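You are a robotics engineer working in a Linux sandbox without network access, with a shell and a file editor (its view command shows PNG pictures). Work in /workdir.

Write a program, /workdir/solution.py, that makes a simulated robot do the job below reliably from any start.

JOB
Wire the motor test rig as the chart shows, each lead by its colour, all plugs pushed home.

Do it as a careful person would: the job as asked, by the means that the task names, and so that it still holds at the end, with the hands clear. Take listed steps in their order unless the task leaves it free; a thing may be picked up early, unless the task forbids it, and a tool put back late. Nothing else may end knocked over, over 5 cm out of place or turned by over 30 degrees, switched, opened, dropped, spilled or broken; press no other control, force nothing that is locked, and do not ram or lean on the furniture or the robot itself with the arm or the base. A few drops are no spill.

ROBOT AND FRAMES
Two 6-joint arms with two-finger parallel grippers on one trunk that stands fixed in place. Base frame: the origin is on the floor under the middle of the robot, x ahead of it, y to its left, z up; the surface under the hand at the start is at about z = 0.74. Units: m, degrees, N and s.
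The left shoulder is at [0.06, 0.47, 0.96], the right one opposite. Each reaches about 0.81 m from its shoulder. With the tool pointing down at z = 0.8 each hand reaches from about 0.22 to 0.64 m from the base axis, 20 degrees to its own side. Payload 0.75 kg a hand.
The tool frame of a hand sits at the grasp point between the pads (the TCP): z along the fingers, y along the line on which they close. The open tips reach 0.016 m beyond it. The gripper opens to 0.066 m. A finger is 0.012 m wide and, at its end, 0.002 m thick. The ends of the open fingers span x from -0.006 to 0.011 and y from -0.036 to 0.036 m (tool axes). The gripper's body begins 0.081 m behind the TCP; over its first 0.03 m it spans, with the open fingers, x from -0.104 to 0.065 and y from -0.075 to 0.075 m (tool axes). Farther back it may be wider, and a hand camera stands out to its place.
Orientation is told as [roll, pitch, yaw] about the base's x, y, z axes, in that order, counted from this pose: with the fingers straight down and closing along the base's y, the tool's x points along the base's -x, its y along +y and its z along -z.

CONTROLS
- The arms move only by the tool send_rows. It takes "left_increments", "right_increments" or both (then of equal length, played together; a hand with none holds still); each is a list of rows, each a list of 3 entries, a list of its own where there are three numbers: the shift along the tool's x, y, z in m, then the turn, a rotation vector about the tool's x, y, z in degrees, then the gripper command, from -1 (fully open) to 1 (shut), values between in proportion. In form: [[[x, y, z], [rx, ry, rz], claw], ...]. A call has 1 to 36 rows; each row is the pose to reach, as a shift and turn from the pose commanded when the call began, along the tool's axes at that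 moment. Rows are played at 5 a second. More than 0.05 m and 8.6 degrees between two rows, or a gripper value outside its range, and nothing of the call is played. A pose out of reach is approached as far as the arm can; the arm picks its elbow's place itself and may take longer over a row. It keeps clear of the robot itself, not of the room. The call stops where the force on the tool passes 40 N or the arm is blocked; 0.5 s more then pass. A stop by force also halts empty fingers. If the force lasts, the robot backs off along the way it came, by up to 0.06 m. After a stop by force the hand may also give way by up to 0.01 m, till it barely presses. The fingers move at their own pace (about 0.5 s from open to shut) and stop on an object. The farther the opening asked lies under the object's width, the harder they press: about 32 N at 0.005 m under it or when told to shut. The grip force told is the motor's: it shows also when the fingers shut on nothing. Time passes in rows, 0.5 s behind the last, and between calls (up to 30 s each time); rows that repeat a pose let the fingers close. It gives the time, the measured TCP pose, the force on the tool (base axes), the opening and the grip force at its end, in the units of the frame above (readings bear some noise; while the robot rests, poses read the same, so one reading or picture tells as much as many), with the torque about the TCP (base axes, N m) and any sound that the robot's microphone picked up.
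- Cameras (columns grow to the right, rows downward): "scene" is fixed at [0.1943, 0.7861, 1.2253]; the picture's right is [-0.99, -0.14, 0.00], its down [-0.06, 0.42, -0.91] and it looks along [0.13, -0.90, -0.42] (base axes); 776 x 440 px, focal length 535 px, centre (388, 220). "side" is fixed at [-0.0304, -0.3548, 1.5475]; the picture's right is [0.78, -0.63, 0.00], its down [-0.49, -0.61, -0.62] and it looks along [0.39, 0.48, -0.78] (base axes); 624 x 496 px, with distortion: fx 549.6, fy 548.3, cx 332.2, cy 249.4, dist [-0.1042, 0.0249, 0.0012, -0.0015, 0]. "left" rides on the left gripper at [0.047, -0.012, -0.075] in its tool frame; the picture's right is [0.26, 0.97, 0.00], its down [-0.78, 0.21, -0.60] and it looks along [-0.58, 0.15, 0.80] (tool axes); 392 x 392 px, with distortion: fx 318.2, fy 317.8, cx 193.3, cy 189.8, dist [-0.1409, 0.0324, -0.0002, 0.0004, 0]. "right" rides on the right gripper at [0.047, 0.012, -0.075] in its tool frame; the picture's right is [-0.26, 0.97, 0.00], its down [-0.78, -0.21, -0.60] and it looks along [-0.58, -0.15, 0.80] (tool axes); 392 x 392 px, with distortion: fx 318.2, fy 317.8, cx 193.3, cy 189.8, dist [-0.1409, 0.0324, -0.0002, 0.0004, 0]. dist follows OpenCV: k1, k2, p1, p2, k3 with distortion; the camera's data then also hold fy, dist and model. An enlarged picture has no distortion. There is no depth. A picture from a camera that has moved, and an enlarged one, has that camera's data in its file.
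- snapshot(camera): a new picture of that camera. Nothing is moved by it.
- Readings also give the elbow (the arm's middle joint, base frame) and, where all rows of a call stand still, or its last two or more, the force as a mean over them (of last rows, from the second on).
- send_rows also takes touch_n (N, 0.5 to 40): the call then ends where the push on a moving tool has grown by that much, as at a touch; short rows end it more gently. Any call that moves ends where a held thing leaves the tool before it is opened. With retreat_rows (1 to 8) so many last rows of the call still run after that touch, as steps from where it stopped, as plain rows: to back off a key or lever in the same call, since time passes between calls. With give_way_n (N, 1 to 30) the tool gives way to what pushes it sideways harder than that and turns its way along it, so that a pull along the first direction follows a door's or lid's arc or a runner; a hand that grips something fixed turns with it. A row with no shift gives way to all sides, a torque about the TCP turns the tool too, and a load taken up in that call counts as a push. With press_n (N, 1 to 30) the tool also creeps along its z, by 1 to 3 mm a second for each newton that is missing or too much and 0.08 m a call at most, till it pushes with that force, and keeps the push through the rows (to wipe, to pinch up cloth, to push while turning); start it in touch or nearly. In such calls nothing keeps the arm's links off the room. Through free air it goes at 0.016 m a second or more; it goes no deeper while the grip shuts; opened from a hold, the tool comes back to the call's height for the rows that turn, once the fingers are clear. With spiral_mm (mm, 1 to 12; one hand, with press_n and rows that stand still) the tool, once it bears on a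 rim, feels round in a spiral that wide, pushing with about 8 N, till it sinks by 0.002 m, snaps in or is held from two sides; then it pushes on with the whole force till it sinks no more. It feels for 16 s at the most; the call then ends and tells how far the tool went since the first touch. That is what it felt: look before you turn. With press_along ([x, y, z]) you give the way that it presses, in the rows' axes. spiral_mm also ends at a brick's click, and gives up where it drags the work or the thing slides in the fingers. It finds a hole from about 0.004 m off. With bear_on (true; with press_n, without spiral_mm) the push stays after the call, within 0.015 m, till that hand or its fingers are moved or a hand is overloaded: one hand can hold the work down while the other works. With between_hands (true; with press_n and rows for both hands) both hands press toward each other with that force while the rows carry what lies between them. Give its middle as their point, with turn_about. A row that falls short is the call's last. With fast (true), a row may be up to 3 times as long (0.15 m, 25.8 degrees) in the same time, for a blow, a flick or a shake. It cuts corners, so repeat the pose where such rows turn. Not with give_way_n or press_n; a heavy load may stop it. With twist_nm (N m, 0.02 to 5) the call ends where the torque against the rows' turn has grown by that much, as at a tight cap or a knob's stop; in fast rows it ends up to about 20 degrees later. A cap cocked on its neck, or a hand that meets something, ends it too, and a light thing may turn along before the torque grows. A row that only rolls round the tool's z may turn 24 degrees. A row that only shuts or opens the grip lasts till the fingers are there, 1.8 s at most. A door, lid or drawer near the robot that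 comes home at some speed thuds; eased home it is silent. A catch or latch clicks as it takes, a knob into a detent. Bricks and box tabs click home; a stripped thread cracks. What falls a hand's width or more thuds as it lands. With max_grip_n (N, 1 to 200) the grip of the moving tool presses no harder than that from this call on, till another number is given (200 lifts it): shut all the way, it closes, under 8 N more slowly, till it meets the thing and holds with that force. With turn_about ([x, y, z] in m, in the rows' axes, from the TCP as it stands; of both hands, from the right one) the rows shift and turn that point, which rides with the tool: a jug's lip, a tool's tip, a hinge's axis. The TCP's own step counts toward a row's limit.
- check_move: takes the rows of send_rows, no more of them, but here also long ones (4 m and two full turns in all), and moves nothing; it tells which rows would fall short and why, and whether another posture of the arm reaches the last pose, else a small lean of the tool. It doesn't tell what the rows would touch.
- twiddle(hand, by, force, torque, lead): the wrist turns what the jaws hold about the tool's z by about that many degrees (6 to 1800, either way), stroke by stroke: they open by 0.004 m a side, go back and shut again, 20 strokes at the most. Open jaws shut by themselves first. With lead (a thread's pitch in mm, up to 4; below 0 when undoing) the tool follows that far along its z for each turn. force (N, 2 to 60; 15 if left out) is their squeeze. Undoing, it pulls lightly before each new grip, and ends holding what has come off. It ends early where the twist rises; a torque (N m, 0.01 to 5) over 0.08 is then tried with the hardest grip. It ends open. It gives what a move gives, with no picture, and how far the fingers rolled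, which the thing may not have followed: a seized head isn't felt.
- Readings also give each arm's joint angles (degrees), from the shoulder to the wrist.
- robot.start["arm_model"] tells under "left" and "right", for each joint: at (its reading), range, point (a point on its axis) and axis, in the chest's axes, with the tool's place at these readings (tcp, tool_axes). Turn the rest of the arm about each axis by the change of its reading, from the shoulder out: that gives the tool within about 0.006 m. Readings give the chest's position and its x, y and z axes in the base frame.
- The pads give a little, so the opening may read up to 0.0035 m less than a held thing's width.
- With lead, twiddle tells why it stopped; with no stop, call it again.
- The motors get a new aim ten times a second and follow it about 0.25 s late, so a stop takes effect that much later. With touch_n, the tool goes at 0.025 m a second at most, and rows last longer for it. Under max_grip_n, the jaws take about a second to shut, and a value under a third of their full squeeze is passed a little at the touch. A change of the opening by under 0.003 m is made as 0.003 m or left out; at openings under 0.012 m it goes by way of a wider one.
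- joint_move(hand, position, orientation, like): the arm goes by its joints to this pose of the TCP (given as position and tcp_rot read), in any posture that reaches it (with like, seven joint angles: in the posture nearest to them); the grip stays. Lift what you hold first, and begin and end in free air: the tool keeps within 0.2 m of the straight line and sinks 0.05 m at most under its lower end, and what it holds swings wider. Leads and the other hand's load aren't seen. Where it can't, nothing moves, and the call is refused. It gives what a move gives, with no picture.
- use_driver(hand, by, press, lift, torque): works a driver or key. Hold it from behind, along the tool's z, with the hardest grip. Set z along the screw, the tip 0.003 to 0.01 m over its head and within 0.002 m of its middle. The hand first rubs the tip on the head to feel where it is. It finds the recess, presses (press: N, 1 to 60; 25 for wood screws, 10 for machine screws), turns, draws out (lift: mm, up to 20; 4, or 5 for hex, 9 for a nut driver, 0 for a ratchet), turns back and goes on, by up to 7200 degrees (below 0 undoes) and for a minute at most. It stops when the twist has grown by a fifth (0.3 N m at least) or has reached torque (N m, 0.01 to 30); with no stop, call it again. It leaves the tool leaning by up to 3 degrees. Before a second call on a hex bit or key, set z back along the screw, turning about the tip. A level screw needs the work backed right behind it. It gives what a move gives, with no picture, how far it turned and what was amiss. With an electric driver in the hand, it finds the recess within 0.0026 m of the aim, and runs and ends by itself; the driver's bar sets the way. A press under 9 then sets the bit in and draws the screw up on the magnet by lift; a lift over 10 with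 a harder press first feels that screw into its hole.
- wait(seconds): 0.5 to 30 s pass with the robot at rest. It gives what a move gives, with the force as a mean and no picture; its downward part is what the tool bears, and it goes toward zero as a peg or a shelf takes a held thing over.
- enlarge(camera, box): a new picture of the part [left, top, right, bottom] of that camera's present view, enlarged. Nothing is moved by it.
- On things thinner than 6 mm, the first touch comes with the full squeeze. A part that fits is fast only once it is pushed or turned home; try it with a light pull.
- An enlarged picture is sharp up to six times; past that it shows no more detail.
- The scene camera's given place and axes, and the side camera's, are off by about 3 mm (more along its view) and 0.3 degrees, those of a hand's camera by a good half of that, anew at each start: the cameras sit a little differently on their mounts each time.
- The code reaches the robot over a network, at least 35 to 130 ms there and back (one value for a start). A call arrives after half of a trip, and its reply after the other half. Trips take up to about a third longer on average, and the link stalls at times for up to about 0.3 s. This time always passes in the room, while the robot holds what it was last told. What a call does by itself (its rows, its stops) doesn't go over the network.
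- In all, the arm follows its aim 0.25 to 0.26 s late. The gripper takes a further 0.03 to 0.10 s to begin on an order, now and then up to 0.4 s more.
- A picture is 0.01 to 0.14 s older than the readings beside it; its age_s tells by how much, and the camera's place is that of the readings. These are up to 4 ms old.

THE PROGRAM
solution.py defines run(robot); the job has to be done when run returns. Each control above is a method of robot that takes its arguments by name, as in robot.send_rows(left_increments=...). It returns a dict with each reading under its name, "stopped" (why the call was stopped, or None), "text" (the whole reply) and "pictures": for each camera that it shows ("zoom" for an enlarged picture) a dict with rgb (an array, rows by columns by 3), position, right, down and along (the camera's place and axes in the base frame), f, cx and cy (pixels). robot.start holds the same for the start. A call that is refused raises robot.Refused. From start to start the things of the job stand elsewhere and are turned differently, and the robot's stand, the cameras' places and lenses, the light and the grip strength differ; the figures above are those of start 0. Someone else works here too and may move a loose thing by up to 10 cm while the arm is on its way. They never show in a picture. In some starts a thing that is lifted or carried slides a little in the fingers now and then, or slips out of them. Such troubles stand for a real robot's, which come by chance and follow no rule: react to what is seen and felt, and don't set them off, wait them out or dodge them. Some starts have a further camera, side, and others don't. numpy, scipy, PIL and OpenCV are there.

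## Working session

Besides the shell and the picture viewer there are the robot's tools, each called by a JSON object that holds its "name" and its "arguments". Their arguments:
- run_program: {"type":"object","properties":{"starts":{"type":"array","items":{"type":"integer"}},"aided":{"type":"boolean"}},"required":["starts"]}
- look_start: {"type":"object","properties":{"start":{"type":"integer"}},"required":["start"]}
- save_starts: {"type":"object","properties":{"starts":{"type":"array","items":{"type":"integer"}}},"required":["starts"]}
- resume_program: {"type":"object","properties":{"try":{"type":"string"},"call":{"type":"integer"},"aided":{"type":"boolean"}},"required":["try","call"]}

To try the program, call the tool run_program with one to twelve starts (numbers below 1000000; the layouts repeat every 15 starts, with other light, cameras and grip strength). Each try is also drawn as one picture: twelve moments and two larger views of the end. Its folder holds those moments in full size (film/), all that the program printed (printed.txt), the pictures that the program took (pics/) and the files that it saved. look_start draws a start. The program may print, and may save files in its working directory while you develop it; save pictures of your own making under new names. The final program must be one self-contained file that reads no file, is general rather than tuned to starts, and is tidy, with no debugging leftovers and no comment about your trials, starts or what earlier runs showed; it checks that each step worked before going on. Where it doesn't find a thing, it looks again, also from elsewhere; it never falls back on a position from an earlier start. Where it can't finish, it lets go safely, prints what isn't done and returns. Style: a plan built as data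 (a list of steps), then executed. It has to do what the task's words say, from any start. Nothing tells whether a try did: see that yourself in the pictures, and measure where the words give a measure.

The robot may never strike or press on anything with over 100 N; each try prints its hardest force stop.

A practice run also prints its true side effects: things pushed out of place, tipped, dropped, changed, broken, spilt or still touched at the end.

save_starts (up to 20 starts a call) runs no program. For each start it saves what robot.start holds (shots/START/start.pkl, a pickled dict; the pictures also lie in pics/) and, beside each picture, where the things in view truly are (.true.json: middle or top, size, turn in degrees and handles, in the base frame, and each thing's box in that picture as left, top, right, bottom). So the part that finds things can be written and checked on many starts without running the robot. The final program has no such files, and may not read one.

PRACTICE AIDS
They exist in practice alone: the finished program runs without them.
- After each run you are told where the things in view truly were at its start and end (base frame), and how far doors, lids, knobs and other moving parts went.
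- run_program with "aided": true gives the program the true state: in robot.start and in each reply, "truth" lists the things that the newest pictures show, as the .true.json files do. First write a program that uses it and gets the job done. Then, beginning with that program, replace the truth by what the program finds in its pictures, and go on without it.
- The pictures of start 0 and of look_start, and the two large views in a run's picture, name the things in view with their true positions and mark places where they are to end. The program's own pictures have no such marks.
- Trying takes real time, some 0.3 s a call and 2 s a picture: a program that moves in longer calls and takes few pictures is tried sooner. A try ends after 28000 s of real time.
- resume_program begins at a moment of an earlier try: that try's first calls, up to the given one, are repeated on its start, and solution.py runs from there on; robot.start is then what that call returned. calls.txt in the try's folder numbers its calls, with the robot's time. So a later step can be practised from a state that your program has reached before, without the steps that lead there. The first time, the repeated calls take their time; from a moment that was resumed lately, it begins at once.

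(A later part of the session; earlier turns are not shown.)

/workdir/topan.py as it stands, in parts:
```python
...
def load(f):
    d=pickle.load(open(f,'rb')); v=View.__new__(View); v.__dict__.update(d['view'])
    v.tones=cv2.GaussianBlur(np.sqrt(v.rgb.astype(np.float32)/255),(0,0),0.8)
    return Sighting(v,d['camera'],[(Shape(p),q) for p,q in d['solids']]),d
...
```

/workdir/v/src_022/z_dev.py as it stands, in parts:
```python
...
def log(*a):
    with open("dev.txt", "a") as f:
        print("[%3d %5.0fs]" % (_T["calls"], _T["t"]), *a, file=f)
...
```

```bash
cd /workdir && cat src/z_dev.py brief.sh seg.sh pic.py chtest.py ed.py build.sh; ls; ls runs | tail -20; ls runs/025
```

```text
# ======== development hooks (not part of the final program)
import os, pickle, sys, time, traceback
np.set_printoptions(precision=4, suppress=True, linewidth=170)
_LOG = []
_T = {"t": 0.0, "calls": 0}
def log(*a):
    with open("dev.txt", "a") as f:
        print("[%3d %5.0fs]" % (_T["calls"], _T["t"]), *a, file=f)
def mm(v): return np.round(np.asarray(v) * 1e3, 1)
def six(v): return "%s mm %s deg" % (mm(v[:3]), np.round(np.degrees(v[3:]), 1))
class _Spy:
    def __init__(self, robot): self._r = robot; self.start = robot.start; self.truth = robot.start.get("truth"); self.Refused = robot.Refused
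    def __getattr__(self, name):
        def call(**k):
            o = getattr(self._r, name)(**k)
            _T["calls"] += 1; _T["t"] = o.get("time") or _T["t"]
            if o.get("truth"): self.truth = _T["truth"] = o["truth"]
            _LOG.append((name, k, {a: b for a, b in o.items() if a not in ("pictures", "text")}))
            if o.get("stopped"): log("STOP", o["stopped"])
            extra = [l for l in o["text"].split("\n") if not l.startswith(("time", "left_", "right_", "chest", "taken", "left joints", "right joints", "stops so far")) and "f, cx and cy" not in l and l != o.get("stopped")]
            if extra: log("TEXT", extra)
            return o
        return call
def truth_plugs(colour=None):
    t = _T.get("truth") or []
    t = t["things"] if isinstance(t, dict) else t
    return [inv(_T["bench"].rig) @ level(*a["centre"], (a["yaw"] + 90) * DEG) @ level(-0.003, 0, 0) for a in t
            if "banana" in a["name"] and (colour is None or a["name"].startswith(colour))]
def truth_gap(pose, colour=None):
    T = truth_plugs(colour)
    if not T: return ""
    g = min((gap(t, pose) for t in T), key=lambda g: norm(g[:3]))
    return "TRUE%s %.0f" % (np.round(g[:3] * 1e3).astype(int), g[5] / DEG)
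def save_top(top):
    os.makedirs("tops", exist_ok=True)
    cls = sum(top.maps[c][..., None] * np.array(k) for c, k in dict(red=(0, 0, 255), yellow=(0, 255, 255), blue=(255, 80, 0), black=(255, 255, 255)).items()).clip(0, 255).astype(np.uint8)
    cls[sum(l.seen for l in top.layers) == 0] = 60
    cv2.imwrite("tops/%03d.png" % _T["calls"], np.ascontiguousarray(cls.transpose(1, 0, 2)[::-1, ::-1]))
    v, cam, solids = top.layers[-1].sighting
    pickle.dump(dict(view={k: x for k, x in vars(v).items() if k != "tones"}, camera=cam, solids=[(s.points, p) for s, p in solids], n=len(top.layers),
                     truth={c: truth_plugs(c) for c in CHART}, filled=set(_T["bench"].filled), rig=_T["bench"].rig), open("tops/%03d.pkl" % _T["calls"], "wb"))
_fit = fit
_N = [0]
def overlay(view, shapes, poses, screens=(), margin=0.001):
    im = cv2.resize(view.rgb[..., ::-1], None, fx=2, fy=2, interpolation=cv2.INTER_CUBIC)
    for shape, pose in zip(shapes, poses):
        p, _ = view.outline(shape, pose, 5)
        if len(p):
            p = carried(pose, p); uv = view.project(p); h = hidden(p, screens, margin)
            for u, hh in zip(uv[view.shows(uv)], h[view.shows(uv)]):
                cv2.circle(im, tuple(np.round(u * 2 + .5).astype(int)), 1, (0, 255, 0) if hh else (255, 0, 255), -1)
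    return im
_best_fit = best_fit
def best_fit(view, shapes, poses_of, mean, covariance, screens, tries):
    r = _best_fit(view, shapes, poses_of, mean, covariance, screens, tries)
    if sys._getframe(2).f_code.co_name == "plugs": return r
    _N[0] += 1
    kind = "box" if len(shapes) > 5 else "plug"
    os.makedirs("fits", exist_ok=True)
    name = "fits/%03d_%03d_%s" % (_T["calls"], _N[0], kind)
    cv2.imwrite(name + ".jpg", overlay(view, shapes, poses_of(r.state), screens, 0.0008), [cv2.IMWRITE_JPEG_QUALITY, 70])
    log("   fit", name[5:], "%.2f of %d" % (share_found(r), r.counts.sum()), ("%s/%s" % (r.support.astype(int), r.counts.astype(int))) if kind == "plug" else "")
    return r
_run = run
def run(robot):
    try:
        _run(_Spy(robot))
    except Exception:
        log(traceback.format_exc()); print(traceback.format_exc()[-600:])
    finally:
        pickle.dump(dict(start={a: b for a, b in robot.start.items()}, log=_LOG), open("log.pkl", "wb"))
#!/bin/bash
# compact story of a run
for r in "$@"; do echo "##### $r"; grep -E "plan|FAILED|STOP|TEXT|-->|relay|Trace|choose|Error" $r/dev.txt | grep -v "heard: snap\|stops so far" | sed -e 's/array//g; s/  */ /g; s/\.0\([],]\)/\1/g; s/ along//; s/ tilt//; s/choose //; s/r\[0, 0, 0\] //; s/, \[0, 0\], \[0, 0\]//; s/ *[0-9]*s\]/]/; s/[(),'"'"']//g' | cut -c1-130 | uniq | awk '/-->/{printf " %s %s %s", $(NF-2)=="-->"?$(NF-2):"", $(NF-1), $NF; next} {printf "\n%s", $0} END{print ""}'; done
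#!/bin/bash
awk -F'[][]' -v a=$2 -v b=$3 '{split($2,t," "); if (t[1]>=a && t[1]<=b) print}' runs/$1/dev.txt | grep -v " fit \| cand " | sed 's/  */ /g; s/\[ /[/g; s/ \]/]/g; s/ mm / /g; s/ deg / /g' | cut -c1-${4:-150}
"""pic.py run from to [cols h]: the pictures that the program took between two calls"""
import sys,pickle,glob,cv2
from grid import grid
run,a,b=sys.argv[1],int(sys.argv[2]),int(sys.argv[3])
L=pickle.load(open(run+'/log.pkl','rb'))['log']
files=sorted((f for f in glob.glob(run+'/pics/*.png')),key=lambda f:int(f.split('/')[-1].split('_')[0]))
calls=[(i+1,n) for i,(n,k,o) in enumerate(L) if n in('snapshot','enlarge')]
files=[f for f in files if not f.split('/')[-1].startswith('000')]
print(len(files),len(calls))
sel=[(c,f) for (c,n),f in zip(calls,files) if a<=c<=b and (n=='snapshot' or len(sys.argv)>6)]
grid([cv2.imread(f) for c,f in sel],'v/a.png',int(sys.argv[4]) if len(sys.argv)>4 else 5,int(sys.argv[5]) if len(sys.argv)>5 else 330,[c for c,f in sel])
"""chtest.py run call colour : offline choices on the scans that end at that call; draws them"""
from dettest import *
import lib
builtins.mm=lambda v:np.round(np.asarray(v)*1e3,1)
class R:
    def __init__(s,run): s.start=pickle.load(open(run+'/log.pkl','rb'))['start']
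def setup(run,d):
    r=R(run); arms=[Arm(r,'left'),Arm(r,'right')]; rig=d['rig']
    b=Bench(arms,(rig[0,3],rig[1,3],yaw_of(rig))); b.filled=set(d['filled'])
    return [Hand(a,b) for a in arms]
def draw(top,plug,chs):
    im=cv2.resize(picture(top),None,fx=3,fy=3,interpolation=cv2.INTER_NEAREST); H,W=im.shape[:2]
    P=lambda p:(int(W-3*((p[1]-top.CORNER[1])/top.CELL+.5)),int(H-3*((p[0]-top.CORNER[0])/top.CELL+.5)))
    for ch,col in zip(chs,((0,255,0),(255,0,255))):
        if ch:
            w=ch.way; tool=w.site@w.grip; t=carried(tool,FINGER_TIP)
            cv2.line(im,P(t+tool[:3,1]*.012),P(t-tool[:3,1]*.012),col,2); cv2.line(im,P(t),P(t-tool[:3,2]*.035),col,1)
            cv2.circle(im,P(t[:2]+w.landing),4,col,1); cv2.arrowedLine(im,P(t[:2]+w.landing),P(t[:2]+w.leaving),col,1,tipLength=.1)
    u,v=P(plug[:3,3]); im=np.pad(im,((300,300),(300,300),(0,0)))
    return im[v+300-190:v+300+260,u+300-250:u+300+250].copy()
ims=[];names=[]
for arg in sys.argv[1:]:
    run,call,c=arg.split(':'); run='runs/'+run
    seq=[q for q in seqs(run) if any(int(n)==int(call) for n,_,_ in q)][0]
    top=TopView()
    for n,s,d in seq: top.add(s)
    hands=setup(run,d); names_=[n for n in CHART[c] if n not in d['filled']]
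    for plug,sc in top.plugs(c,len(names_)):
        a=Approach(hands,top,c,plug,[]); builtins.log=lambda *x:print(arg,*x) if x[0]=='choose' else None
        t=time.time(); l=a.best(); t1=time.time(); g=a.best(dragging=True); print('   %.1fs %.1fs'%(t1-t,time.time()-t1),'score %.2f'%sc,np.round([s for _,s in top.cord(c,plug)],1))
        ims.append(draw(top,plug,(l,g))); names.append(arg)
grid(ims,'v/a.png',4,450,names)
def sub(path, old, new, count=1):
    s=open(path).read()
    assert s.count(old)>=1, (path, old[:60])
    open(path,'w').write(s.replace(old,new,count))
def between(path, a, b, new):
    s=open(path).read(); i=s.index(a); j=s.index(b,i)
    open(path,'w').write(s[:i]+new+s[j:])
#!/bin/bash
cd /workdir
cat src/[a-y]_*.py > lib.py
cat lib.py $1 src/z_dev.py > solution.py
python3 -c "import ast;ast.parse(open('/workdir/solution.py').read())"
an1.py
an2.py
an3.py
an4.py
an5.py
an6.py
ba.py
ba2.py
base_x.py
biasan.py
brief.sh
build.sh
chtest.py
col2.py
dettest.py
e2.py
ease.py
ease2.py
ed.py
fing.py
fr.py
geo.py
grid.py
hang.py
kin.py
kin2.py
lagan.py
lay.py
lay2.py
lib.py
missan.py
mont.py
pic.py
pics
pressan.py
probe_an.py
probe_body.py
replay.py
rows.pkl
runs
seat2.py
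seat3.py
seatan.py
seg.sh
shots
snapan.py
solution.py
src
start0
survtest.py
t1.py
t10.py
t11.py
t12.py
t2.py
t3.py
t4.py
t5.py
t6.py
t7.py
t8.py
t9.py
topan.py
toprgb.py
tplug.py
tr.py
trow.py
undef.py
v
vis0.py
021_start8
022_start0
022_start1
022_start12
022_start14
022_start6
022_start9
023_start1
023_start14
024_start1
024_start10
024_start12
024_start14
024_start2
025_start106
025_start107
025_start112
025_start113
025_start116
025_start118ls: cannot access 'runs/025': No such file or directory
```

```bash
cd /workdir && ./brief.sh runs/025_start106 runs/025_start107 runs/025_start116 runs/025_start112 runs/025_start113 runs/025_start118; cat dettest.py | head -50; grep -h "lying" runs/025_*/dev.txt | awk '{print $4,$5,$6,$7}' | sort | uniq -c | sort -k5 | head -40
```

```text
##### runs/025_start106

[ 36] plan red black yellow blue
[ 42] [-48.8 247.7] -23 -0.1 left 15 -3 [0 0] [-24 0]
[ 42] [-69.2 199.7] -23 0.4 left 10 -3 [0 0] [-12 12] --> IN +
[ 93] [-66.1 215.9] 44 5.1 left 20 -3 [0 0] [-12 0] --> +12 V
[161] [-33.5 116.3] -12 -1.6 left 15 -3 [0 0] [-36 0]
[161] [-42.8 65.7] -10 -1.2 r[1.6 0 0] left 20 -3 [8 8] [-36 24] --> 0 V
[209] [-30.1 63.8] -23 -4.3 r[1.4 0 0] left 20 -8 [0 8] [-48 36] --> IN -
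[214] FAILED connect [black] the left hand is held up
[216] STOP stopped in row 6 left hand: the force on the tool passed its limit at 42 N the readings are from after the stop; the co
[217] STOP stopped in row 3 left hand: the force on the tool passed its limit at 48 N the readings are from after the stop; the co
[229] [-30.9 60.6] -40 -23.7 r[16.5 0 0] left 20 -3 [-8 16] [-48 48]
[229] drag [-30.9 60.6] -40 -0.9 left 10 -53 [0 0] [-36 60]
[242] [-71.5 116.4] -40 0.7 left 15 -3 --> IN -
[276] [-147.8 -133.5] 26 5.5 left 15 -3
[276] [-125.4 -181.4] 24 9.2 right 30 -3 --> OUT A
[321] [-125.6 -160.9] -62 -2.4 r[1.3 0 0] right 15 -3 [0 0] [0 12] --> M 1
[362] [-121.9 6.7] 6 9.5 left 30 -3
[362] [-116.7 -45.4] 6 -8.5 right 30 -8 [0 0] [-36 0] --> OUT B
[426] [-33.5 -72. ] 20 -18.1 r[12.8 0 0] right 40 -3 [0 0] [-36 -24]
[426] drag [-33.5 -72. ] 20 4.9 left 10 -39 [0 0] [-36 -36]
[439] [ -35.1 -127.3] -8 -0.1 right 30 -3 [0 0] [-36 0] --> M 2
[499] FAILED inspect [IN +] the fingers closed on too much
[509] FAILED inspect [IN +] the fingers closed on too much
[519] FAILED inspect [IN +] the fingers closed on too much
[554] FAILED inspect [IN +] the fingers closed on too much
[566] FAILED inspect [IN +] the fingers closed on too much
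[579] FAILED inspect [IN +] the fingers closed on too much
[616] FAILED inspect [IN +] the fingers closed on too much
[627] FAILED inspect [IN +] the fingers closed on too much
[637] FAILED inspect [IN +] the fingers closed on too much
[673] FAILED inspect [IN +] the fingers closed on too much
[686] FAILED inspect [IN +] the fingers closed on too much
[696] FAILED inspect [IN +] the fingers closed on too much
##### runs/025_start107

[ 37] plan black red yellow blue
[ 39] [-28.7 116.1] -9 6.7 left 30 -3 [0 0] [-48 0]
[ 39] [-37.1 64.8] -8 2.5 left 30 -3 [0 0] [-36 0] --> 0 V
[ 73] [-61.7 89.9] -39 -2.7 left 30 -3 [0 0] [-12 0] --> IN -
[115] [-39.6 273.8] -4 3.7 left 25 -3 [0 0] [-36 0]
[115] [-43.8 221.5] -4 3.0 r[1.4 0 0] left 30 -3 [0 -8] [-48 24] --> IN +
[125] FAILED connect [red] the left hand is held up
[126] TEXT ["left hand out of reach approached as far as the arm can: row 1 row 1: the arm cant take that pose from this posture; 
[139] [-39.7 273.6] -3 4.5 left 25 -3 [0 0] [-36 0]
[139] [-43.8 219.6] -4 0.2 r[0.7 0 0] left 30 -8 [0 -8] [-36 36] --> IN +
[154] STOP stopped in row 14 left hand: the force on the tool changed by as much as was asked; the commanded pose now lies on the 
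[154] FAILED connect [red] the left arm was stopped
[166] [-39.7 273.7] -4 4.9 left 25 -3 [0 0] [-36 0]
[166] [-54.6 229.5] -5 5.5 left 25 -3 [0 8] [-24 24]
[166] drag [-54.6 229.5] -5 5.8 r[0.7 0 0] left 10 0 [0 8] [-24 36]
[173] FAILED connect [red] the left hand is held up
[183] [-39.6 273.6] -4 5.1 left 25 -3 [0 0] [-36 0]
[183] [-52. 233.7] -3 -1.8 r[0.8 0 0] left 30 2 [0 8] [-24 12] --> IN +
[192] FAILED connect [red] the left hand is held up
[206] [-39.8 273.7] -6 3.5 left 20 -3 [0 0] [-36 0]
[206] [-51.3 227.1] -2 5.4 left 30 -3 [-8 0] [-24 24]
[206] drag [-51.3 227.1] -2 5.4 left 10 -39 [0 0] [-24 36]
[225] [-57.3 275.8] -17 -12.3 left 20 2 [0 0] [-12 0]
[225] [-76.7 260.5] -2 5.2 left 25 -8 --> IN +
[261] [-132.6 -171.2] 23 2.5 right 20 -3
[261] [-111. -219.1] 23 4.8 right 15 -3 --> OUT A
[300] [-121.4 -179.2] -63 -3.9 r[8.4 0 0] right 30 -3 [0 0] [0 12]
[300] drag [-121.4 -179.2] -63 6.0 right 10 -39 [0 0] [12 24]
[317] [-108. -156.6] -64 -2.6 r[4.9 0 0] right 30 -8 [0 0] [0 12] --> M 1
[367] [-86.2 15.4] 26 8.8 right 30 -3 [0 0] [-12 -12]
[367] [-63.5 -29.8] 19 -2.0 r[6 0 0] right 30 -3 [0 -8] [-12 -24] --> M 2
[371] FAILED connect [blue] the blue plug is not where it was seen
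[395] [-86. 15.7] 26 8.4 right 30 -3 [0 0] [-12 -12]
[395] [-63.2 -29.8] 19 -5.5 r[6 0 0] right 30 2 [0 -8] [-12 -24]
[395] drag [-63.2 -29.8] 19 -2.6 r[0 0 4] right 10 -108 [0 0] [12 -72]
[413] [-107.9 -13.8] 52 7.2 right 25 -3
[413] [-75. -69.9] 48 2.7 right 25 -3 --> M 2
[455] [-70.4 13.7] 67 -3.7 right 20 2 [0 0] [-24 -12] --> OUT B
[531] FAILED inspect [0 V] the plug in 0 V stood out and was pushed again
[542] [-80.2 229.3] 53 -3.8 r[5.5 0 0] left 30 -3 --> +12 V
##### runs/025_start116

[ 36] plan black red yellow blue
[ 43] [-92.3 120.9] -1 6.3 left 30 -3
[ 43] [-110.5 66. ] -5 1.2 r[1.4 0 0] right 20 2 --> 0 V
[ 87] [-106.3 74.8] -60 -9.7 left 30 -8 [0 0] [12 0] --> IN -
[128] [-63.2 278.6] -4 7.5 left 25 -3 [0 0] [-12 0]
[128] [-66.8 226.3] -4 5.2 left 30 -3 [0 0] [-12 24] --> IN +
[167] [-82.2 231.6] 54 8.1 left 30 -3 --> +12 V
[207] [ -45.7 -171.7] 7 3.9 right 25 -3 [0 0] [-24 12]
[207] [ -38.5 -223.7] 6 -0.7 right 15 -3 [0 0] [-36 0] --> OUT A
[246] [ -63.8 -184.7] -47 2.3 right 30 -3 [0 0] [-12 0] --> M 1
[286] [-68.1 23.4] -27 -2.5 r[6 0 0] right 30 -3 [0 0] [-12 -12]
[286] [-88.1 -25.2] -29 4.9 right 25 -3 [0 0] [-12 24] --> M 2
[326] [-115.8 -48.1] 54 -30.4 r[26 0 0] right 20 -3 [0 0] [0 12]
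[326] drag [-115.8 -48.1] 54 -1.7 r[0 0 4] right 10 -93 [0 0] [48 -48]
[343] [-152.4 -102.9] 88 -35.3 r[26 0 0] right 25 -3 [0 0] [-36 -24]
[343] drag [-152.4 -102.9] 88 2.1 r[0 0 0.7] right 10 -67 [0 0] [72 -12]
[359] [-135.1 -148.3] 110 -4.6 r[8.3 0 0] right 30 -8 [0 0] [-24 -24] --> OUT B
[362] FAILED connect [blue] the blue plug is not where it was seen
[369] [-135.1 -148.6] 109 -3.8 r[5.5 0 0] right 25 -8 [0 0] [-24 -24] --> OUT B
[372] FAILED connect [blue] the blue plug is not where it was seen
[379] [-135. -148.5] 108 -3.9 r[5.4 0 0] right 35 -8 [0 0] [-24 -24] --> OUT B
[382] FAILED connect [blue] the blue plug is not where it was seen
[427] [-135. -148.2] 108 -12.0 r[13.8 0 0] right 30 -3 [0 0] [0 -24]
[427] drag [-135. -148.2] 108 5.1 right 10 -39 [0 0] [0 -48]
[443] [-147.3 -160.5] 115 -1.5 r[8.5 0 0] right 30 -3 [0 0] [12 -12]
[443] drag [-147.3 -160.5] 115 5.7 right 10 -39 [0 0] [12 -36]
[459] [-145. -163.9] 115 -1.2 r[7.3 0 0] right 30 -3 [0 0] [12 -12] --> OUT B
[462] FAILED connect [blue] the blue plug is not where it was seen
[469] [-145.2 -164. ] 116 -6.6 r[10.1 0 0] right 35 -3 [0 0] [12 -12]
[469] drag [-145.2 -164. ] 116 5.6 r[0 0 0.1] right -10 -39 [0 0] [12 -36]
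[486] [-146.6 -169. ] 118 -2.1 r[8.8 0 0] right 30 -3 [0 0] [12 0] --> OUT B
[489] FAILED connect [blue] the blue plug is not where it was seen
[496] [-146.3 -169. ] 116 -4.2 r[8.7 0 0] right 30 -8 [0 0] [12 0]
[496] drag [-146.3 -169. ] 116 5.6 r[0 0 0.1] right 10 -39 [0 0] [12 -36]
[512] [-146.7 -171.7] 119 -0.3 r[5 0 0] right 30 -8 [0 0] [12 0] --> OUT B
[515] FAILED connect [blue] the blue plug is not where it was seen
[522] [-146.5 -171.7] 119 -4.7 r[7.6 0 0] right 25 -8 [0 0] [12 0] --> OUT B
[525] FAILED connect [blue] the blue plug is not where it was seen
[538] [-146.5 -171.8] 119 5.8 right 35 -3 --> OUT B
[591] FAILED inspect [M 1] the plug in M 1 stood out and was pushed again
##### runs/025_start112

[ 36] plan black red yellow blue
[ 38] [-104.1 113. ] 16 9.0 left 30 -3
[ 38] [-90.1 61.3] 17 4.9 left 30 -3 --> 0 V
[ 73] [-64.3 59.6] -40 -2.4 left 30 -3 [0 0] [-12 0] --> IN -
[112] [-97.4 233.8] -6 6.5 left 25 -3 [0 0] [0 12]
[112] [-104.7 182.2] -7 2.6 left 30 -8 [0 0] [-24 24] --> IN +
[151] [-111.4 210.5] 52 9.5 left 30 -3 --> +12 V
[188] [-113.4 -190.8] 16 5.1 right 25 -3
[188] [ -99.5 -241.4] 14 5.0 right 15 -3 --> OUT A
[227] [-116.5 -187.1] -65 5.8 r[1 0 0] right 30 -3 --> M 1
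[268] [-82.4 3.8] -76 None
[268] [-129.2 -12.2] -72 -8.7 right 10 -3 [0 0] [-24 0] --> M 2
[315] [-75.4 58.7] 83 -31.8 r[0 0 20] right 25 2
[315] drag [-75.4 58.7] 83 -0.2 r[0 0 0.2] right 25 -39 [0 0] [-48 -48]
[324] FAILED connect [blue] the fingers closed on nothing
[335] [-111.4 22.2] -105 None
[335] [-111.4 22.2] -105 7.8 left 30 -3
[335] relay to [-130. 9.1 6. ] 0.0
[340] FAILED connect [blue] the blue plug lies the other way round
[349] [-112.1 22. ] 80 7.5 right 30 -3 [0 0] [0 -12] --> OUT B
##### runs/025_start113

[ 37] plan blue black red yellow
[ 45] [-50.1 13.6] 12 7.8 right 30 -3 [0 0] [-24 0]
[ 45] [-40. -38.2] 13 7.0 right 30 -3 [0 0] [-36 0] --> M 2
[ 84] [-88.3 -55.1] 58 3.6 right 20 -3 [0 0] [12 0] --> OUT B
[119] [-79.3 122.9] 26 10.0 left 30 -3
[119] [-56.7 76.2] 27 8.3 left 30 -3 [0 0] [-24 0] --> 0 V
[157] [-59.5 93.2] -36 1.2 left 25 -3 [0 0] [-12 0] --> IN -
[196] [-67.9 221.8] 19 2.4 r[1.8 0 0] left 30 -3 [0 0] [-12 24]
[196] [-51.1 172. ] 17 8.3 left 30 -3 [0 0] [-24 0] --> IN +
[235] [-67.5 214.4] 45 5.0 left 30 -3 [0 0] [-12 24] --> +12 V
[249] STOP stopped in row 17 left hand: the force on the tool changed by as much as was asked; the commanded pose now lies on the 
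[249] FAILED connect [red] the left arm was stopped
[258] [-83.1 226.8] 56 7.4 left 30 -3 [0 0] [0 12] --> +12 V
[306] [ -80.9 -206.5] -18 -5.0 r[12.4 0 0] right 30 -3 [0 8] [0 12]
[306] [ -98. -255.7] -20 9.3 right 30 -3
[306] drag [ -80.9 -206.5] -18 3.2 right 10 -81 [0 0] [0 60]
[324] [ -83.3 -159.6] -26 8.9 right 30 -3
[324] [-110.5 -241.6] -40 9.6 right 30 -3 --> OUT A
[364] [ -80.3 -266.2] -70 4.1 right 30 -8 [0 0] [0 12] --> M 1
[438] FAILED inspect [0 V] the plug in 0 V stood out and was pushed again
##### runs/025_start118

[ 36] plan red black yellow blue
[ 38] [-120.5 238.7] 28 10.0 left 30 -3
[ 38] [-104.7 190.6] 26 9.8 left 30 -3 --> IN +
[ 77] [-116.8 225.4] 64 8.7 left 30 -3 --> +12 V
[129] [-107.1 76.5] -27 -24.1 r[26 0 0] left 30 -3 [0 -8] [0 -12]
[129] [-138.8 36.4] -36 4.2 right 25 -3 --> IN -
[170] [-109.4 68. ] 12 -30.5 r[11.7 0 20] left 30 2
[170] drag [-109.4 68. ] 12 2.7 right 10 -52 [0 0] [-12 -72]
[187] [-128.6 31.8] 50 -12.2 left 10 -3 --> 0 V
[254] [ -81.4 -229.8] 32 -1.3 right 10 -8
[254] [ -52.3 -273.6] 32 -5.1 right 15 -3 [0 0] [-24 0] --> OUT A
[294] [ -89.2 -194. ] -57 4.2 right 30 -3 [0 0] [0 12] --> M 1
[347] [-33.5 61.5] -4 -8.9 r[0.7 2.5 2.7] right 30 2 [0 0] [-36 36]
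[347] [-65.5 -7. ] -12 7.3 right 25 -3 [0 0] [-12 12] --> M 2
[392] [-101.3 -46.6] 60 -29.5 r[26 0 0] right 20 -3 [8 -8] [24 -24]
[392] drag [-101.3 -46.6] 60 3.2 right 10 -53 [0 0] [36 -36]
[409] [-69.3 -82.3] 55 2.1 right 20 -3 [0 0] [-12 0] --> OUT B
"""offline test of TopView.blobs / plugs on saved scans"""
from topan import *
import os,time,builtins
def seqs(run):
    out=[]
    for f in sorted(glob.glob(run+'/tops/*.pkl'),key=lambda f:int(os.path.basename(f)[:-4])):
        s,d=load(f)
        if d['n']==1: out.append([])
        out[-1].append((os.path.basename(f)[:-4],s,d))
    return out
def loose(d,c): return [level(0,0,0)@p for p in d['truth'][c] if p[2,3]<.025]
def picture(top):
    cls = sum(top.maps[c][..., None] * np.array(k) for c, k in dict(red=(0, 0, 255), yellow=(0, 255, 255), blue=(255, 80, 0), black=(255, 255, 255)).items()).clip(0, 255).astype(np.uint8)
    cls[sum(l.seen for l in top.layers) == 0] = 60
    return np.ascontiguousarray(cls.transpose(1, 0, 2)[::-1, ::-1])
if __name__=='__main__':
  T,F=[],[]
  for run in sys.argv[1:]:
    for q,seq in enumerate(seqs(run)):
        top=TopView()
        for k,(name,s,d) in enumerate(seq[:6]):
            top.add(s)
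            if k not in (0,min(len(seq),6)-1): continue
            if q==0 and k==5:
                builtins.log=print; top.crossings(); builtins.log=lambda *a:None
            for c in CHART:
                if set(CHART[c])<=d['filled']: continue
                truth=[p for _,_,dd in seq for p in loose(dd,c)]
                for b,sc in top.plugs(c,3):
                    g=min((gap(t,b) for t in truth),key=lambda g:norm(g[:2]),default=np.ones(6))
                    (T if norm(g[:2])<.014 else F).append((sc,run[-7:],name,k,c,np.round(b[:2,3]*1e3),np.round(g[:2]*1e3),round((g[5]/DEG+90)%180-90)))
  T.sort(key=lambda t:t[0]);F.sort(key=lambda t:-t[0])
  print(len(T),len(F),np.percentile([t[0] for t in T],[5,10,25,50,75]), 'yaw err',np.percentile([abs(t[-1]) for t in T],[50,90,100]))
  for t in T[:16]: print('T %.2f'%t[0],*t[1:])
  for t in F[:14]: print('F %.2f'%t[0],*t[1:])
      1 lying 0.95 tint 0.94
      1 lying 0.99 tint 0.94
      1 lying 0.85 tint 0.95
      1 lying 0.92 tint 0.95
      1 lying 0.94 tint 0.95
      2 lying 0.87 tint 0.95
      1 lying 0.80 tint 0.96
      1 lying 0.91 tint 0.96
      1 lying 0.97 tint 0.96
      1 lying 0.97 tint 0.97
      2 lying 0.93 tint 0.97
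      1 lying 0.85 tint 0.98
      1 lying 0.90 tint 0.98
      1 lying 0.94 tint 0.98
      2 lying 0.86 tint 0.98
      1 lying 0.79 tint 0.99
      1 lying 0.81 tint 0.99
      1 lying 0.83 tint 0.99
      1 lying 0.86 tint 0.99
      1 lying 0.87 tint 0.99
      1 0.76 tint 0.00 [
      1 0.77 tint 0.96 [
      1 0.81 tint 0.96 [
      1 0.83 tint 0.96 [
      1 0.84 tint 0.23 [
      1 0.84 tint 0.93 [
      1 0.85 tint 0.87 [
      1 0.85 tint 0.92 [
      1 0.86 tint 0.99 [
      1 0.88 tint 0.95 [
      1 0.88 tint 0.96 [
      1 0.89 tint 0.69 [
      1 0.90 tint 0.96 [
      1 0.90 tint 0.97 [
      1 0.94 tint 0.94 [
      1 0.95 tint 0.97 [
      1 0.96 tint 0.96 [
      1 0.97 tint 0.95 [
      1 0.97 tint 0.99 [
      1 0.98 tint 0.95 [
```

```bash
cd /workdir && ./seg.sh 025_start106 200 225 190; cat col2.py; cat replay.py
```

```text
[200 292s] go left [-170. 40. 170.] miss [-0.9 2.5 -3.2] [0.1 0.1 0.1] [46. 14. 101. 9. 74. 42.] [-2.5 3. -1.1]
[202 294s] go left [-170. 150. 170.] miss [0.1 5.2 -0.8] [0.6 -0.1 0.] [33. 2. 118. 8. 70. 29.] [1.1 -0.3 0.5]
[204 298s] go left [-170. -40. 170.] miss [-3.6 -3.8 -0.5] [-0.4 0.3 -0.2] [53. 24. 86. 9. 78. 49.] [-1.3 2.4 -0.3]
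[206 302s] go left [-190. 133.8 170.] miss [1.7 2.6 4.2] [0.2 -0.2 -0.2] [38. 1. 121. 8. 68. 33.] [1.4 -1.8 0.8]
[208 304s] go left [-120. 3.8 170.] miss [0.9 -1.1 -2.3] [0.1 -0.4 0.1] [45. 24. 86. 9. 80. 41.] [-2.4 2.2 -0.4]
[209 304s] choose [-30.1 63.8] -23 ('-4.3 r[1.4, 0.0, 0.0] left tilt 20 along -8', [0.0, 8.0], [-48.0, 36.0])
[209 304s] --> IN -
[210 310s] go left [-59.1 76.2 77.1] miss [2.4 2.6 -0.2] [0. 0.1 0.4] [38. 20. 117. -11. 27. 24.] [0.9 -0.7 1.6]
[212 310s] lying 0.84 tint 0.23 [1.1 0. -0.5] [0. 0. 0.3] z 5.5 
[214 314s] go left [-39.1 68.1 33.2] miss [2.4 -5.7 0.1] [-0.8 -0.5 -0.2] [37. 29. 112. -14. 23. 26.] [-13.2 10.7 14.7]
[214 314s] FAILED connect ['black'] the left hand is held up
[216 318s] STOP stopped in row 6 (left hand): the force on the tool passed its limit at 42 N (the readings are from after the stop); the commanded pose is now the measured one
[217 320s] STOP stopped in row 3 (left hand): the force on the tool passed its limit at 48 N (the readings are from after the stop); the commanded pose is now the measured one
[217 320s] === connect black ['IN -']
[218 323s] go left [-170. 63.8 170.] miss [-0. -3.6 6.3] [-1. -0.2 -0.2] [44. 11. 107. 8. 72. 40.] [-0.7 0.2 -1.1]
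[220 326s] go left [-170. 40. 170.] miss [-0.6 -1.8 -3.8] [0.6 0.4 -0.] [46. 13. 103. 9. 73. 42.] [-1.3 2.3 0.2]
[222 330s] go left [-170. 150. 170.] miss [-2.2 4.6 -0.4] [0.2 0. -0.1] [33. 2. 118. 7. 70. 29.] [1.8 -1.3 -1.5]
[224 334s] go left [-170. -40. 170.] miss [0.3 -4.6 -2.] [-0.1 0.1 0.1] [53. 24. 87. 9. 78. 49.] [-2.3 3.5 -0.3]
from seat2 import *
import collections
R=collections.defaultdict(list)
CORE=np.vstack([lattice((-0.013,-0.004,-0.004),(0.013,0.004,0.004),0.002)])
REF=np.array([(-0.09,0.07),(0.7,-0.05),(0.1,-0.6),(-0.45,0.5)])
for kind in ('check_hold','seated'):
  for run,d,v,scr in items(kind):
    if d['res'][1]<0.55: continue
    c=d['colour'] if kind=='check_hold' else COLOUR_FOR[d['name']]
    rgb=v.sample(v.project(carried(d['res'][0],CORE))[None],v.rgb)[0]
    rgb=rgb[rgb.min(1)<=np.median(rgb.min(1))]
    k=norm(tints(rgb)[:,None]-REF,axis=2).argmin(1)
    R[kind,c].append(np.bincount(k,minlength=4)/len(k))
for k,v in sorted(R.items()):
    v=np.array(v); print(k,len(v),np.round(v.min(0),2),np.round(v.max(0),2))
"""replay.py RUN: feed a run's logged replies to the solution that made it; keep the close-ups of seated and held plugs"""
import sys,pickle,glob,json,cv2,os,numpy as np,types
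run=os.path.abspath(sys.argv[1])
D=pickle.load(open(run+'/log.pkl','rb'))
files=sorted((f for f in glob.glob(run+'/pics/*.png') if not os.path.basename(f).startswith('000')),key=lambda f:int(os.path.basename(f).split('_')[0]))
class R:
    start=D['start']; i=0; p=0
    class Refused(Exception): pass
    def __getattr__(s,name):
        def call(**k):
            n,kk,o=D['log'][s.i]; s.i+=1
            assert n==name,(s.i,n,name)
            o=dict(o,text='')
            if n in('snapshot','enlarge'):
                f=files[s.p]; s.p+=1
                j=json.load(open(f[:-4]+'.json'))
                cam='zoom' if n=='enlarge' else k['camera']
                if n=='snapshot' and 'position' not in j: j=D['start']['pictures'][cam]
                o['pictures']={cam:dict(j,rgb=cv2.imread(f)[...,::-1].copy())}
            return o
        return call
src=open(run+'/solution.py').read().split('# ======== development')[0]
src='\n'.join(l for l in src.split('\n') if not l.endswith('# dev'))
M=types.ModuleType('m'); exec(src,M.__dict__)
out=[]; r=R()
_fp=M.fit_plug
def fp(view,guess,spread,screens,*a,**k):
    res=_fp(view,guess,spread,screens,*a,**k)
    fr=sys._getframe(1); kind=fr.f_code.co_name
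    if kind in('seated','check_hold'):
        f=fr
        while f and 'colour' not in f.f_locals: f=f.f_back
        out.append(dict(kind=kind,call=r.i,name=fr.f_locals.get('name'),colour=f and f.f_locals['colour'],view={k:x for k,x in vars(view).items() if k!='tones'},guess=guess,screens=[(s.points,p) for s,p in screens],res=res,truth=D['log'][r.i-1][2].get('truth')))
    return res
M.fit_plug=fp
try: M.run(r)
except AssertionError as e: print('diverged',e)
print(run,r.i,len(D['log']),len(out)); pickle.dump(out,open(run+'/close.pkl','wb'))
```

```bash
cd /workdir && python3 -c "
import pickle,numpy as np
np.set_printoptions(precision=4,suppress=True,linewidth=170)
L=pickle.load(open('runs/025_start106/log.pkl','rb'))['log']
for i in range(211,218):
    n,k,o=L[i]
    print(i+1,n,o.get('time'),o.get('left_position'),o.get('left_tcp_rot'),o.get('left_contact_force'),o.get('left_width'),o.get('left_grasp_force'),o.get('left_joint angles'),o.get('stopped'))
    if n=='send_rows':
        for r in k['left_increments'][:9]: print('     ',np.array(r[0]),np.round(r[1],1),round(r[2],2))
"; ./seg.sh 025_start107 118 135 170;  ./seg.sh 025_start107 168 196 170
```

```text
212 enlarge None None None None None None None None
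213 send_rows 311.8 [0.4023, 0.2203, 0.8134] [0.2, -17.9, -23.3] [-1.1, -1.1, 0.7] 0.0 17.5 [38.4, 20.0, 0.0, 116.6, -10.7, 26.6, 23.9] None
      [0 0 0] [0 0 0] 1.0
      [0 0 0] [0 0 0] 1.0
      [0 0 0] [0 0 0] 1.0
214 send_rows 314.4 [0.4242, 0.2207, 0.7698] [1.2, -17.3, -22.8] [-13.2, 10.7, 14.7] 0.0 17.3 [36.8, 28.8, 0.0, 112.5, -13.7, 22.9, 26.1] None
      [-0.0051  0.0041  0.0043] [-0.1 -0.5 -0.1] 1.0
      [-0.0102  0.0082  0.0086] [-0.1 -0.9 -0.2] 1.0
      [-0.0106  0.0082  0.0156] [-0.1 -0.9 -0.2] 1.0
      [-0.011   0.0083  0.0226] [-0.2 -0.9 -0.2] 1.0
      [-0.0113  0.0083  0.0295] [-0.2 -0.9 -0.2] 1.0
      [-0.0117  0.0084  0.0365] [-0.2 -0.9 -0.2] 1.0
      [-0.0121  0.0084  0.0435] [-0.2 -1.  -0.2] 1.0
      [-0.0132  0.0038  0.0454] [-0.3 -0.8 -0.1] 1.0
      [-0.0144 -0.0008  0.0472] [-0.3 -0.7  0. ] 1.0
215 send_rows 316.7 [0.428, 0.2309, 0.7707] [1.6, -16.6, -21.5] [-3.2, 7.6, 8.9] 0.0226 0.1 [35.5, 28.5, 0.0, 112.5, -13.7, 23.9, 26.0] None
      [0 0 0] [0 0 0] 0.27
      [0 0 0] [0 0 0] 0.27
      [0 0 0] [0 0 0] 0.27
216 send_rows 318.4 [0.4237, 0.2324, 0.7958] [1.0, -17.3, -21.4] [5.1, -4.4, -10.4] 0.0246 1.7 [35.5, 24.1, 0.0, 113.9, -11.7, 25.9, 24.0] stopped in row 6 (left hand): the force on the tool passed its limit at 42 N (the readings are from after the stop); the commanded pose is now the measured one
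      [ 0.0007  0.0001 -0.0131] [ 0.1 -0.   0. ] 0.27
      [ 0.0014  0.0001 -0.0262] [ 0.2 -0.1  0.1] 0.27
      [ 0.002   0.0002 -0.0393] [ 0.2 -0.1  0.1] 0.27
      [ 0.0027  0.0002 -0.0525] [ 0.3 -0.2  0.2] 0.27
      [ 0.0034  0.0003 -0.0656] [ 0.4 -0.2  0.2] 0.27
      [ 0.0034  0.0003 -0.0656] [ 0.4 -0.2  0.2] 0.27
217 send_rows 319.6 [0.4222, 0.2322, 0.7979] [1.2, -15.5, -21.3] [2.4, -3.6, -8.5] 0.0246 1.8 [35.6, 24.2, 0.0, 112.7, -10.3, 28.8, 22.8] stopped in row 3 (left hand): the force on the tool passed its limit at 48 N (the readings are from after the stop); the commanded pose is now the measured one
      [-0.0097 -0.002  -0.0261] [ 0.2 -0.7  0.1] 0.27
      [-0.0195 -0.004  -0.0521] [ 0.5 -1.3  0.3] 0.27
      [-0.0292 -0.006  -0.0782] [ 0.7 -2.   0.4] 0.27
      [-0.0052  0.0041 -0.0974] [ 0.2 -0.2 -2.3] 0.27
      [ 0.0188  0.0141 -0.1166] [-0.3  1.6 -4.9] 0.27
      [ 0.0428  0.0242 -0.1359] [-0.8  3.4 -7.6] 0.27
      [ 0.0668  0.0342 -0.1551] [ -1.2   5.2 -10.3] 0.27
      [ 0.0909  0.0443 -0.1743] [ -1.7   7.  -12.9] 0.27
      [ 0.1149  0.0543 -0.1935] [ -2.2   8.8 -15.6] 0.27
218 send_rows 322.9 [0.293, 0.2106, 0.9045] [1.1, 12.5, -0.3] [-0.7, 0.2, -1.1] 0.0661 0.0 [43.6, 11.5, 0.0, 106.9, 8.2, 71.8, 39.9] None
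      [-0.0076  0.0001 -0.0278] [0.1 0.  0.1] -1.0
      [ 0.001  -0.0068 -0.039 ] [ 0.2  2.8 -2. ] -1.0
      [ 0.0095 -0.0137 -0.0502] [ 0.3  5.6 -4.1] -1.0
      [ 0.0181 -0.0205 -0.0615] [ 0.3  8.4 -6.1] -1.0
      [ 0.0266 -0.0274 -0.0727] [ 0.4 11.1 -8.2] -1.0
      [ 0.0351 -0.0341 -0.0839] [  0.4  13.9 -10.2] -1.0
      [ 0.0435 -0.0409 -0.0951] [  0.4  16.7 -12.3] -1.0
      [ 0.0519 -0.0476 -0.1064] [  0.4  19.4 -14.3] -1.0
      [ 0.0603 -0.0543 -0.1176] [  0.5  22.2 -16.4] -1.0
[118 195s] lying 0.93 tint 0.96 [-1.4 -0. 0.2] [0. 0. -0.2] z 6.2 
[120 200s] go left [-54.1 222.2 34.] miss [-0.4 3.6 -4.5] [0.5 0.2 -0.2] [42. 32. 111. -59. 20. 87.] [1. -2.4 -0.9]
[121 202s] go left [-54.1 222.2 34.] miss [-0.6 0.5 0.4] [0.1 0.2 -0.1] [42. 32. 111. -61. 20. 89.] [0.2 -1.8 2.8]
[124 203s] lying 0.84 tint 0.93 [1.2 -0.1 1.] [0. 0. -0.1] z 7.2 
[125 205s] go left [-52.8 222.1 22.] miss [-0.5 7.4 -11.] [0.3 1. 0.8] [42. 33. 110. -63. 20. 91.] [-12.9 1.6 21.7]
[125 205s] FAILED connect ['red'] the left hand is held up
[126 207s] TEXT ["left hand out of reach, approached as far as the arm can: row 1 (row 1: the arm can't take that pose from this posture; short by 0.0 m and 3.0 degrees)"
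[127 209s] go left [-85.1 214. 85.4] miss [-4.3 -22.4 15.3] [-0.1 0.4 -0.5] [43. 23. 119. -60. 21. 88.] [1.2 -2. -1.8]
[128 211s] go left [-85.1 214. 85.4] miss [0.8 0.5 -0.2] [-0.4 0.1 0.5] [46. 22. 116. -53. 25. 82.] [0.5 -0.4 -1.8]
[129 214s] === connect red ['+12 V', 'IN +']
[130 217s] go left [-170. 247.6 170.] miss [-0.6 -5.2 1.3] [-0.6 -0.4 -0.3] [37. 13. 104. 2. 71. 36.] [-1.1 2.3 0.1]
[132 220s] go left [-170. 270. 170.] miss [-0. 3.9 2.6] [-0.1 -0.4 -0.3] [36. 12. 106. 2. 70. 34.] [1.9 -3. 0.2]
[134 225s] go left [-170. 150. 170.] miss [1.1 -3.7 -3.9] [0.2 0.4 0.4] [48. 23. 87. 3. 76. 46.] [-2.7 2.2 -0.3]
[169 287s] lying 0.89 tint 0.69 [2.8 0. -0.4] [0. 0. 1.4] z 5.6 
[171 292s] go left [-51.8 229.6 32.7] miss [-0.4 -1.2 -1.8] [-0. 0. 0.2] [36. 35. 98. -12. 38. 38.] [-5.4 4.2 5.2]
[173 295s] go left [-51.8 229.6 19.7] miss [-3.7 -0.5 -10.7] [-0.1 0.5 -0.3] [36. 36. 97. -13. 38. 39.] [-11.6 10.4 21.9]
[173 295s] FAILED connect ['red'] the left hand is held up
[175 298s] go left [-58.2 232.9 85.8] miss [5.2 11.1 7.7] [0.9 -0.2 1.1] [37. 29. 99. -11. 43. 38.] [2.4 -2. -1.2]
[176 299s] go left [-58.2 232.9 85.8] miss [0.2 0.1 -0.6] [0.2 0.1 0.1] [36. 28. 99. -12. 44. 38.] [0.6 -0.3 -2.5]
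[177 302s] === connect red ['+12 V', 'IN +']
[178 304s] go left [-170. 251.6 170.] miss [-0.8 -4.2 0.] [-0.5 0.1 0.4] [37. 12. 104. 2. 71. 35.] [-0.6 1.7 -0.8]
[180 308s] go left [-190. 323.6 170.] miss [0.4 4.4 2.4] [0.1 -0.3 -0.3] [30. 4. 117. 2. 68. 28.] [1.4 -1.4 -1.5]
[182 311s] go left [-120. 193.6 170.] miss [-0.4 -4.3 -3.3] [0.2 -0.2 0.1] [39. 25. 84. 3. 78. 38.] [-2.2 2. -0.4]
[183 311s] choose [-39.6 273.6] -4 ('5.1 r[0.0, 0.0, 0.0] left tilt 25 along -3', [0.0, 0.0], [-36.0, 0.0])
[183 311s] choose [-52. 233.7] -3 ('-1.8 r[0.8, 0.0, 0.0] left tilt 30 along 2', [0.0, 8.0], [-24.0, 12.0])
[183 311s] --> IN +
[184 316s] go left [-85.8 235.6 72.7] miss [-0.5 -0.2 0.] [-0.2 -0. -0.1] [44. 23. 118. -56. 24. 86.] [-0.3 -0.2 -0.2]
[186 316s] lying 0.97 tint 0.95 [-0.2 -0.5 -0.3] [0. 0. 0.] z 5.7 
[188 321s] go left [-56.1 233.4 33.5] miss [-1.9 -1.9 0.3] [-0.1 0.1 0.] [41. 31. 113. -63. 20. 91.] [-3. 2.8 3.7]
[191 323s] lying 0.85 tint 0.87 [1.4 -3. -0.3] [0. 0. 0.4] z 5.4 
[192 325s] go left [-54.7 230.4 20.1] miss [-4.3 -6.5 -10.4] [-0.4 0.8 -0.9] [41. 32. 112. -65. 21. 94.] [-17.4 15.7 26.8]
[192 325s] FAILED connect ['red'] the left hand is held up
[194 328s] go left [-80.2 237.4 82.4] miss [8.1 9.8 11.6] [0.1 -1.3 2.3] [45. 23. 117. -54. 24. 84.] [2.8 -1.8 -1.4]
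[195 330s] go left [-80.2 237.4 82.4] miss [1.2 1.8 0.1] [0. 0.3 0.] [44. 22. 117. -55. 26. 87.] [0.9 -0.6 -1.6]
[196 332s] === connect red ['+12 V', 'IN +']
```

```bash
cd /workdir && ls runs/025_start107 runs/025_start107/film; cat hang.py | head -40; cat grid.py; python3 pic.py runs/025_start107 117 124 4 450 z
```

```text
runs/025_start107:
calls.txt
dev.txt
film
film.png
fits
log.pkl
pics
printed.txt
solution.py
tops

runs/025_start107/film:
00_0s.png
01_30s.png
02_76s.png
03_114s.png
04_158s.png
05_225s.png
06_360s.png
07_494s.png
08_648s.png
09_762s.png
10_894s.png
11_1038s.png
from dettest import *
rows={c:[] for c in CHART}
for run in sys.argv[1:]:
    for seq in seqs(run):
        if len(seq)<3: continue
        d=seq[-1][2]; cs=[c for c in ('red','yellow','blue') if set(CHART[c])<=d['filled']]
        if not cs: continue
        top=TopView()
        for n,s,_ in seq[:4]: top.add(s)
        zs=np.arange(0,.05,.002)
        for c in cs:
            for x in np.arange(-.16,-.05,.01):
                ys=np.arange(-.3,.3,.001)
                P=np.stack([np.full((len(zs),len(ys)),x),*np.meshgrid(ys,zs)],-1)
                v=[];S=[]
                for L in top.layers:
                    eye=L.sighting.camera[:3,3]; b=eye+(P-eye)*(eye[2]-PLUG_HALF)/(eye[2]-P[...,2:])
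                    s=top.read(L.seen,b)>.9; v.append(np.where(s,top.read(cv2.GaussianBlur(L.wide[c],(0,0),1.5),b),2)); S.append(s)
                m=np.min(v,0)*(np.sum(S,0)>=3)
                if m.max()>.7:
                    k=np.unravel_index(m.argmax(),m.shape); near=m[:,max(0,k[1]-12):k[1]+12].max(1)
                    ok=zs[near>.93*m.max()]
                    if np.ptp(ok)<.016: rows[c].append((round(x*1e3),ok.mean()*1e3))
for c,r in rows.items():
    r=np.array(r)
    if len(r): print(c,' | '.join('%d: %s'%(x,np.round(np.percentile(r[r[:,0]==x,1],[0,50,100])).astype(int)) for x in np.unique(r[:,0])))
import sys, numpy as np, cv2
def grid(ims,out,cols=3,h=392,names=None):
    t=[]
    for i,im in enumerate(ims):
        im=cv2.resize(im,(int(im.shape[1]*h/im.shape[0]),h),interpolation=cv2.INTER_AREA if im.shape[0]>h else cv2.INTER_CUBIC).copy()
        if names: cv2.putText(im,str(names[i]),(3,16),0,0.55,(255,0,255),2)
        t.append(im)
    rows=[np.hstack(t[i:i+cols]) for i in range(0,len(t),cols)]
    W=max(r.shape[1] for r in rows)
    cv2.imwrite(out,np.vstack([np.pad(r,((0,0),(0,W-r.shape[1]),(0,0))) for r in rows]))
if __name__=='__main__':
    out,cols,h=sys.argv[1],int(sys.argv[2]),int(sys.argv[3]); f=sys.argv[4:]
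    grid([cv2.imread(a) for a in f],out,cols,h,[a.split('/')[-1][:-4] for a in f])
217 217
```

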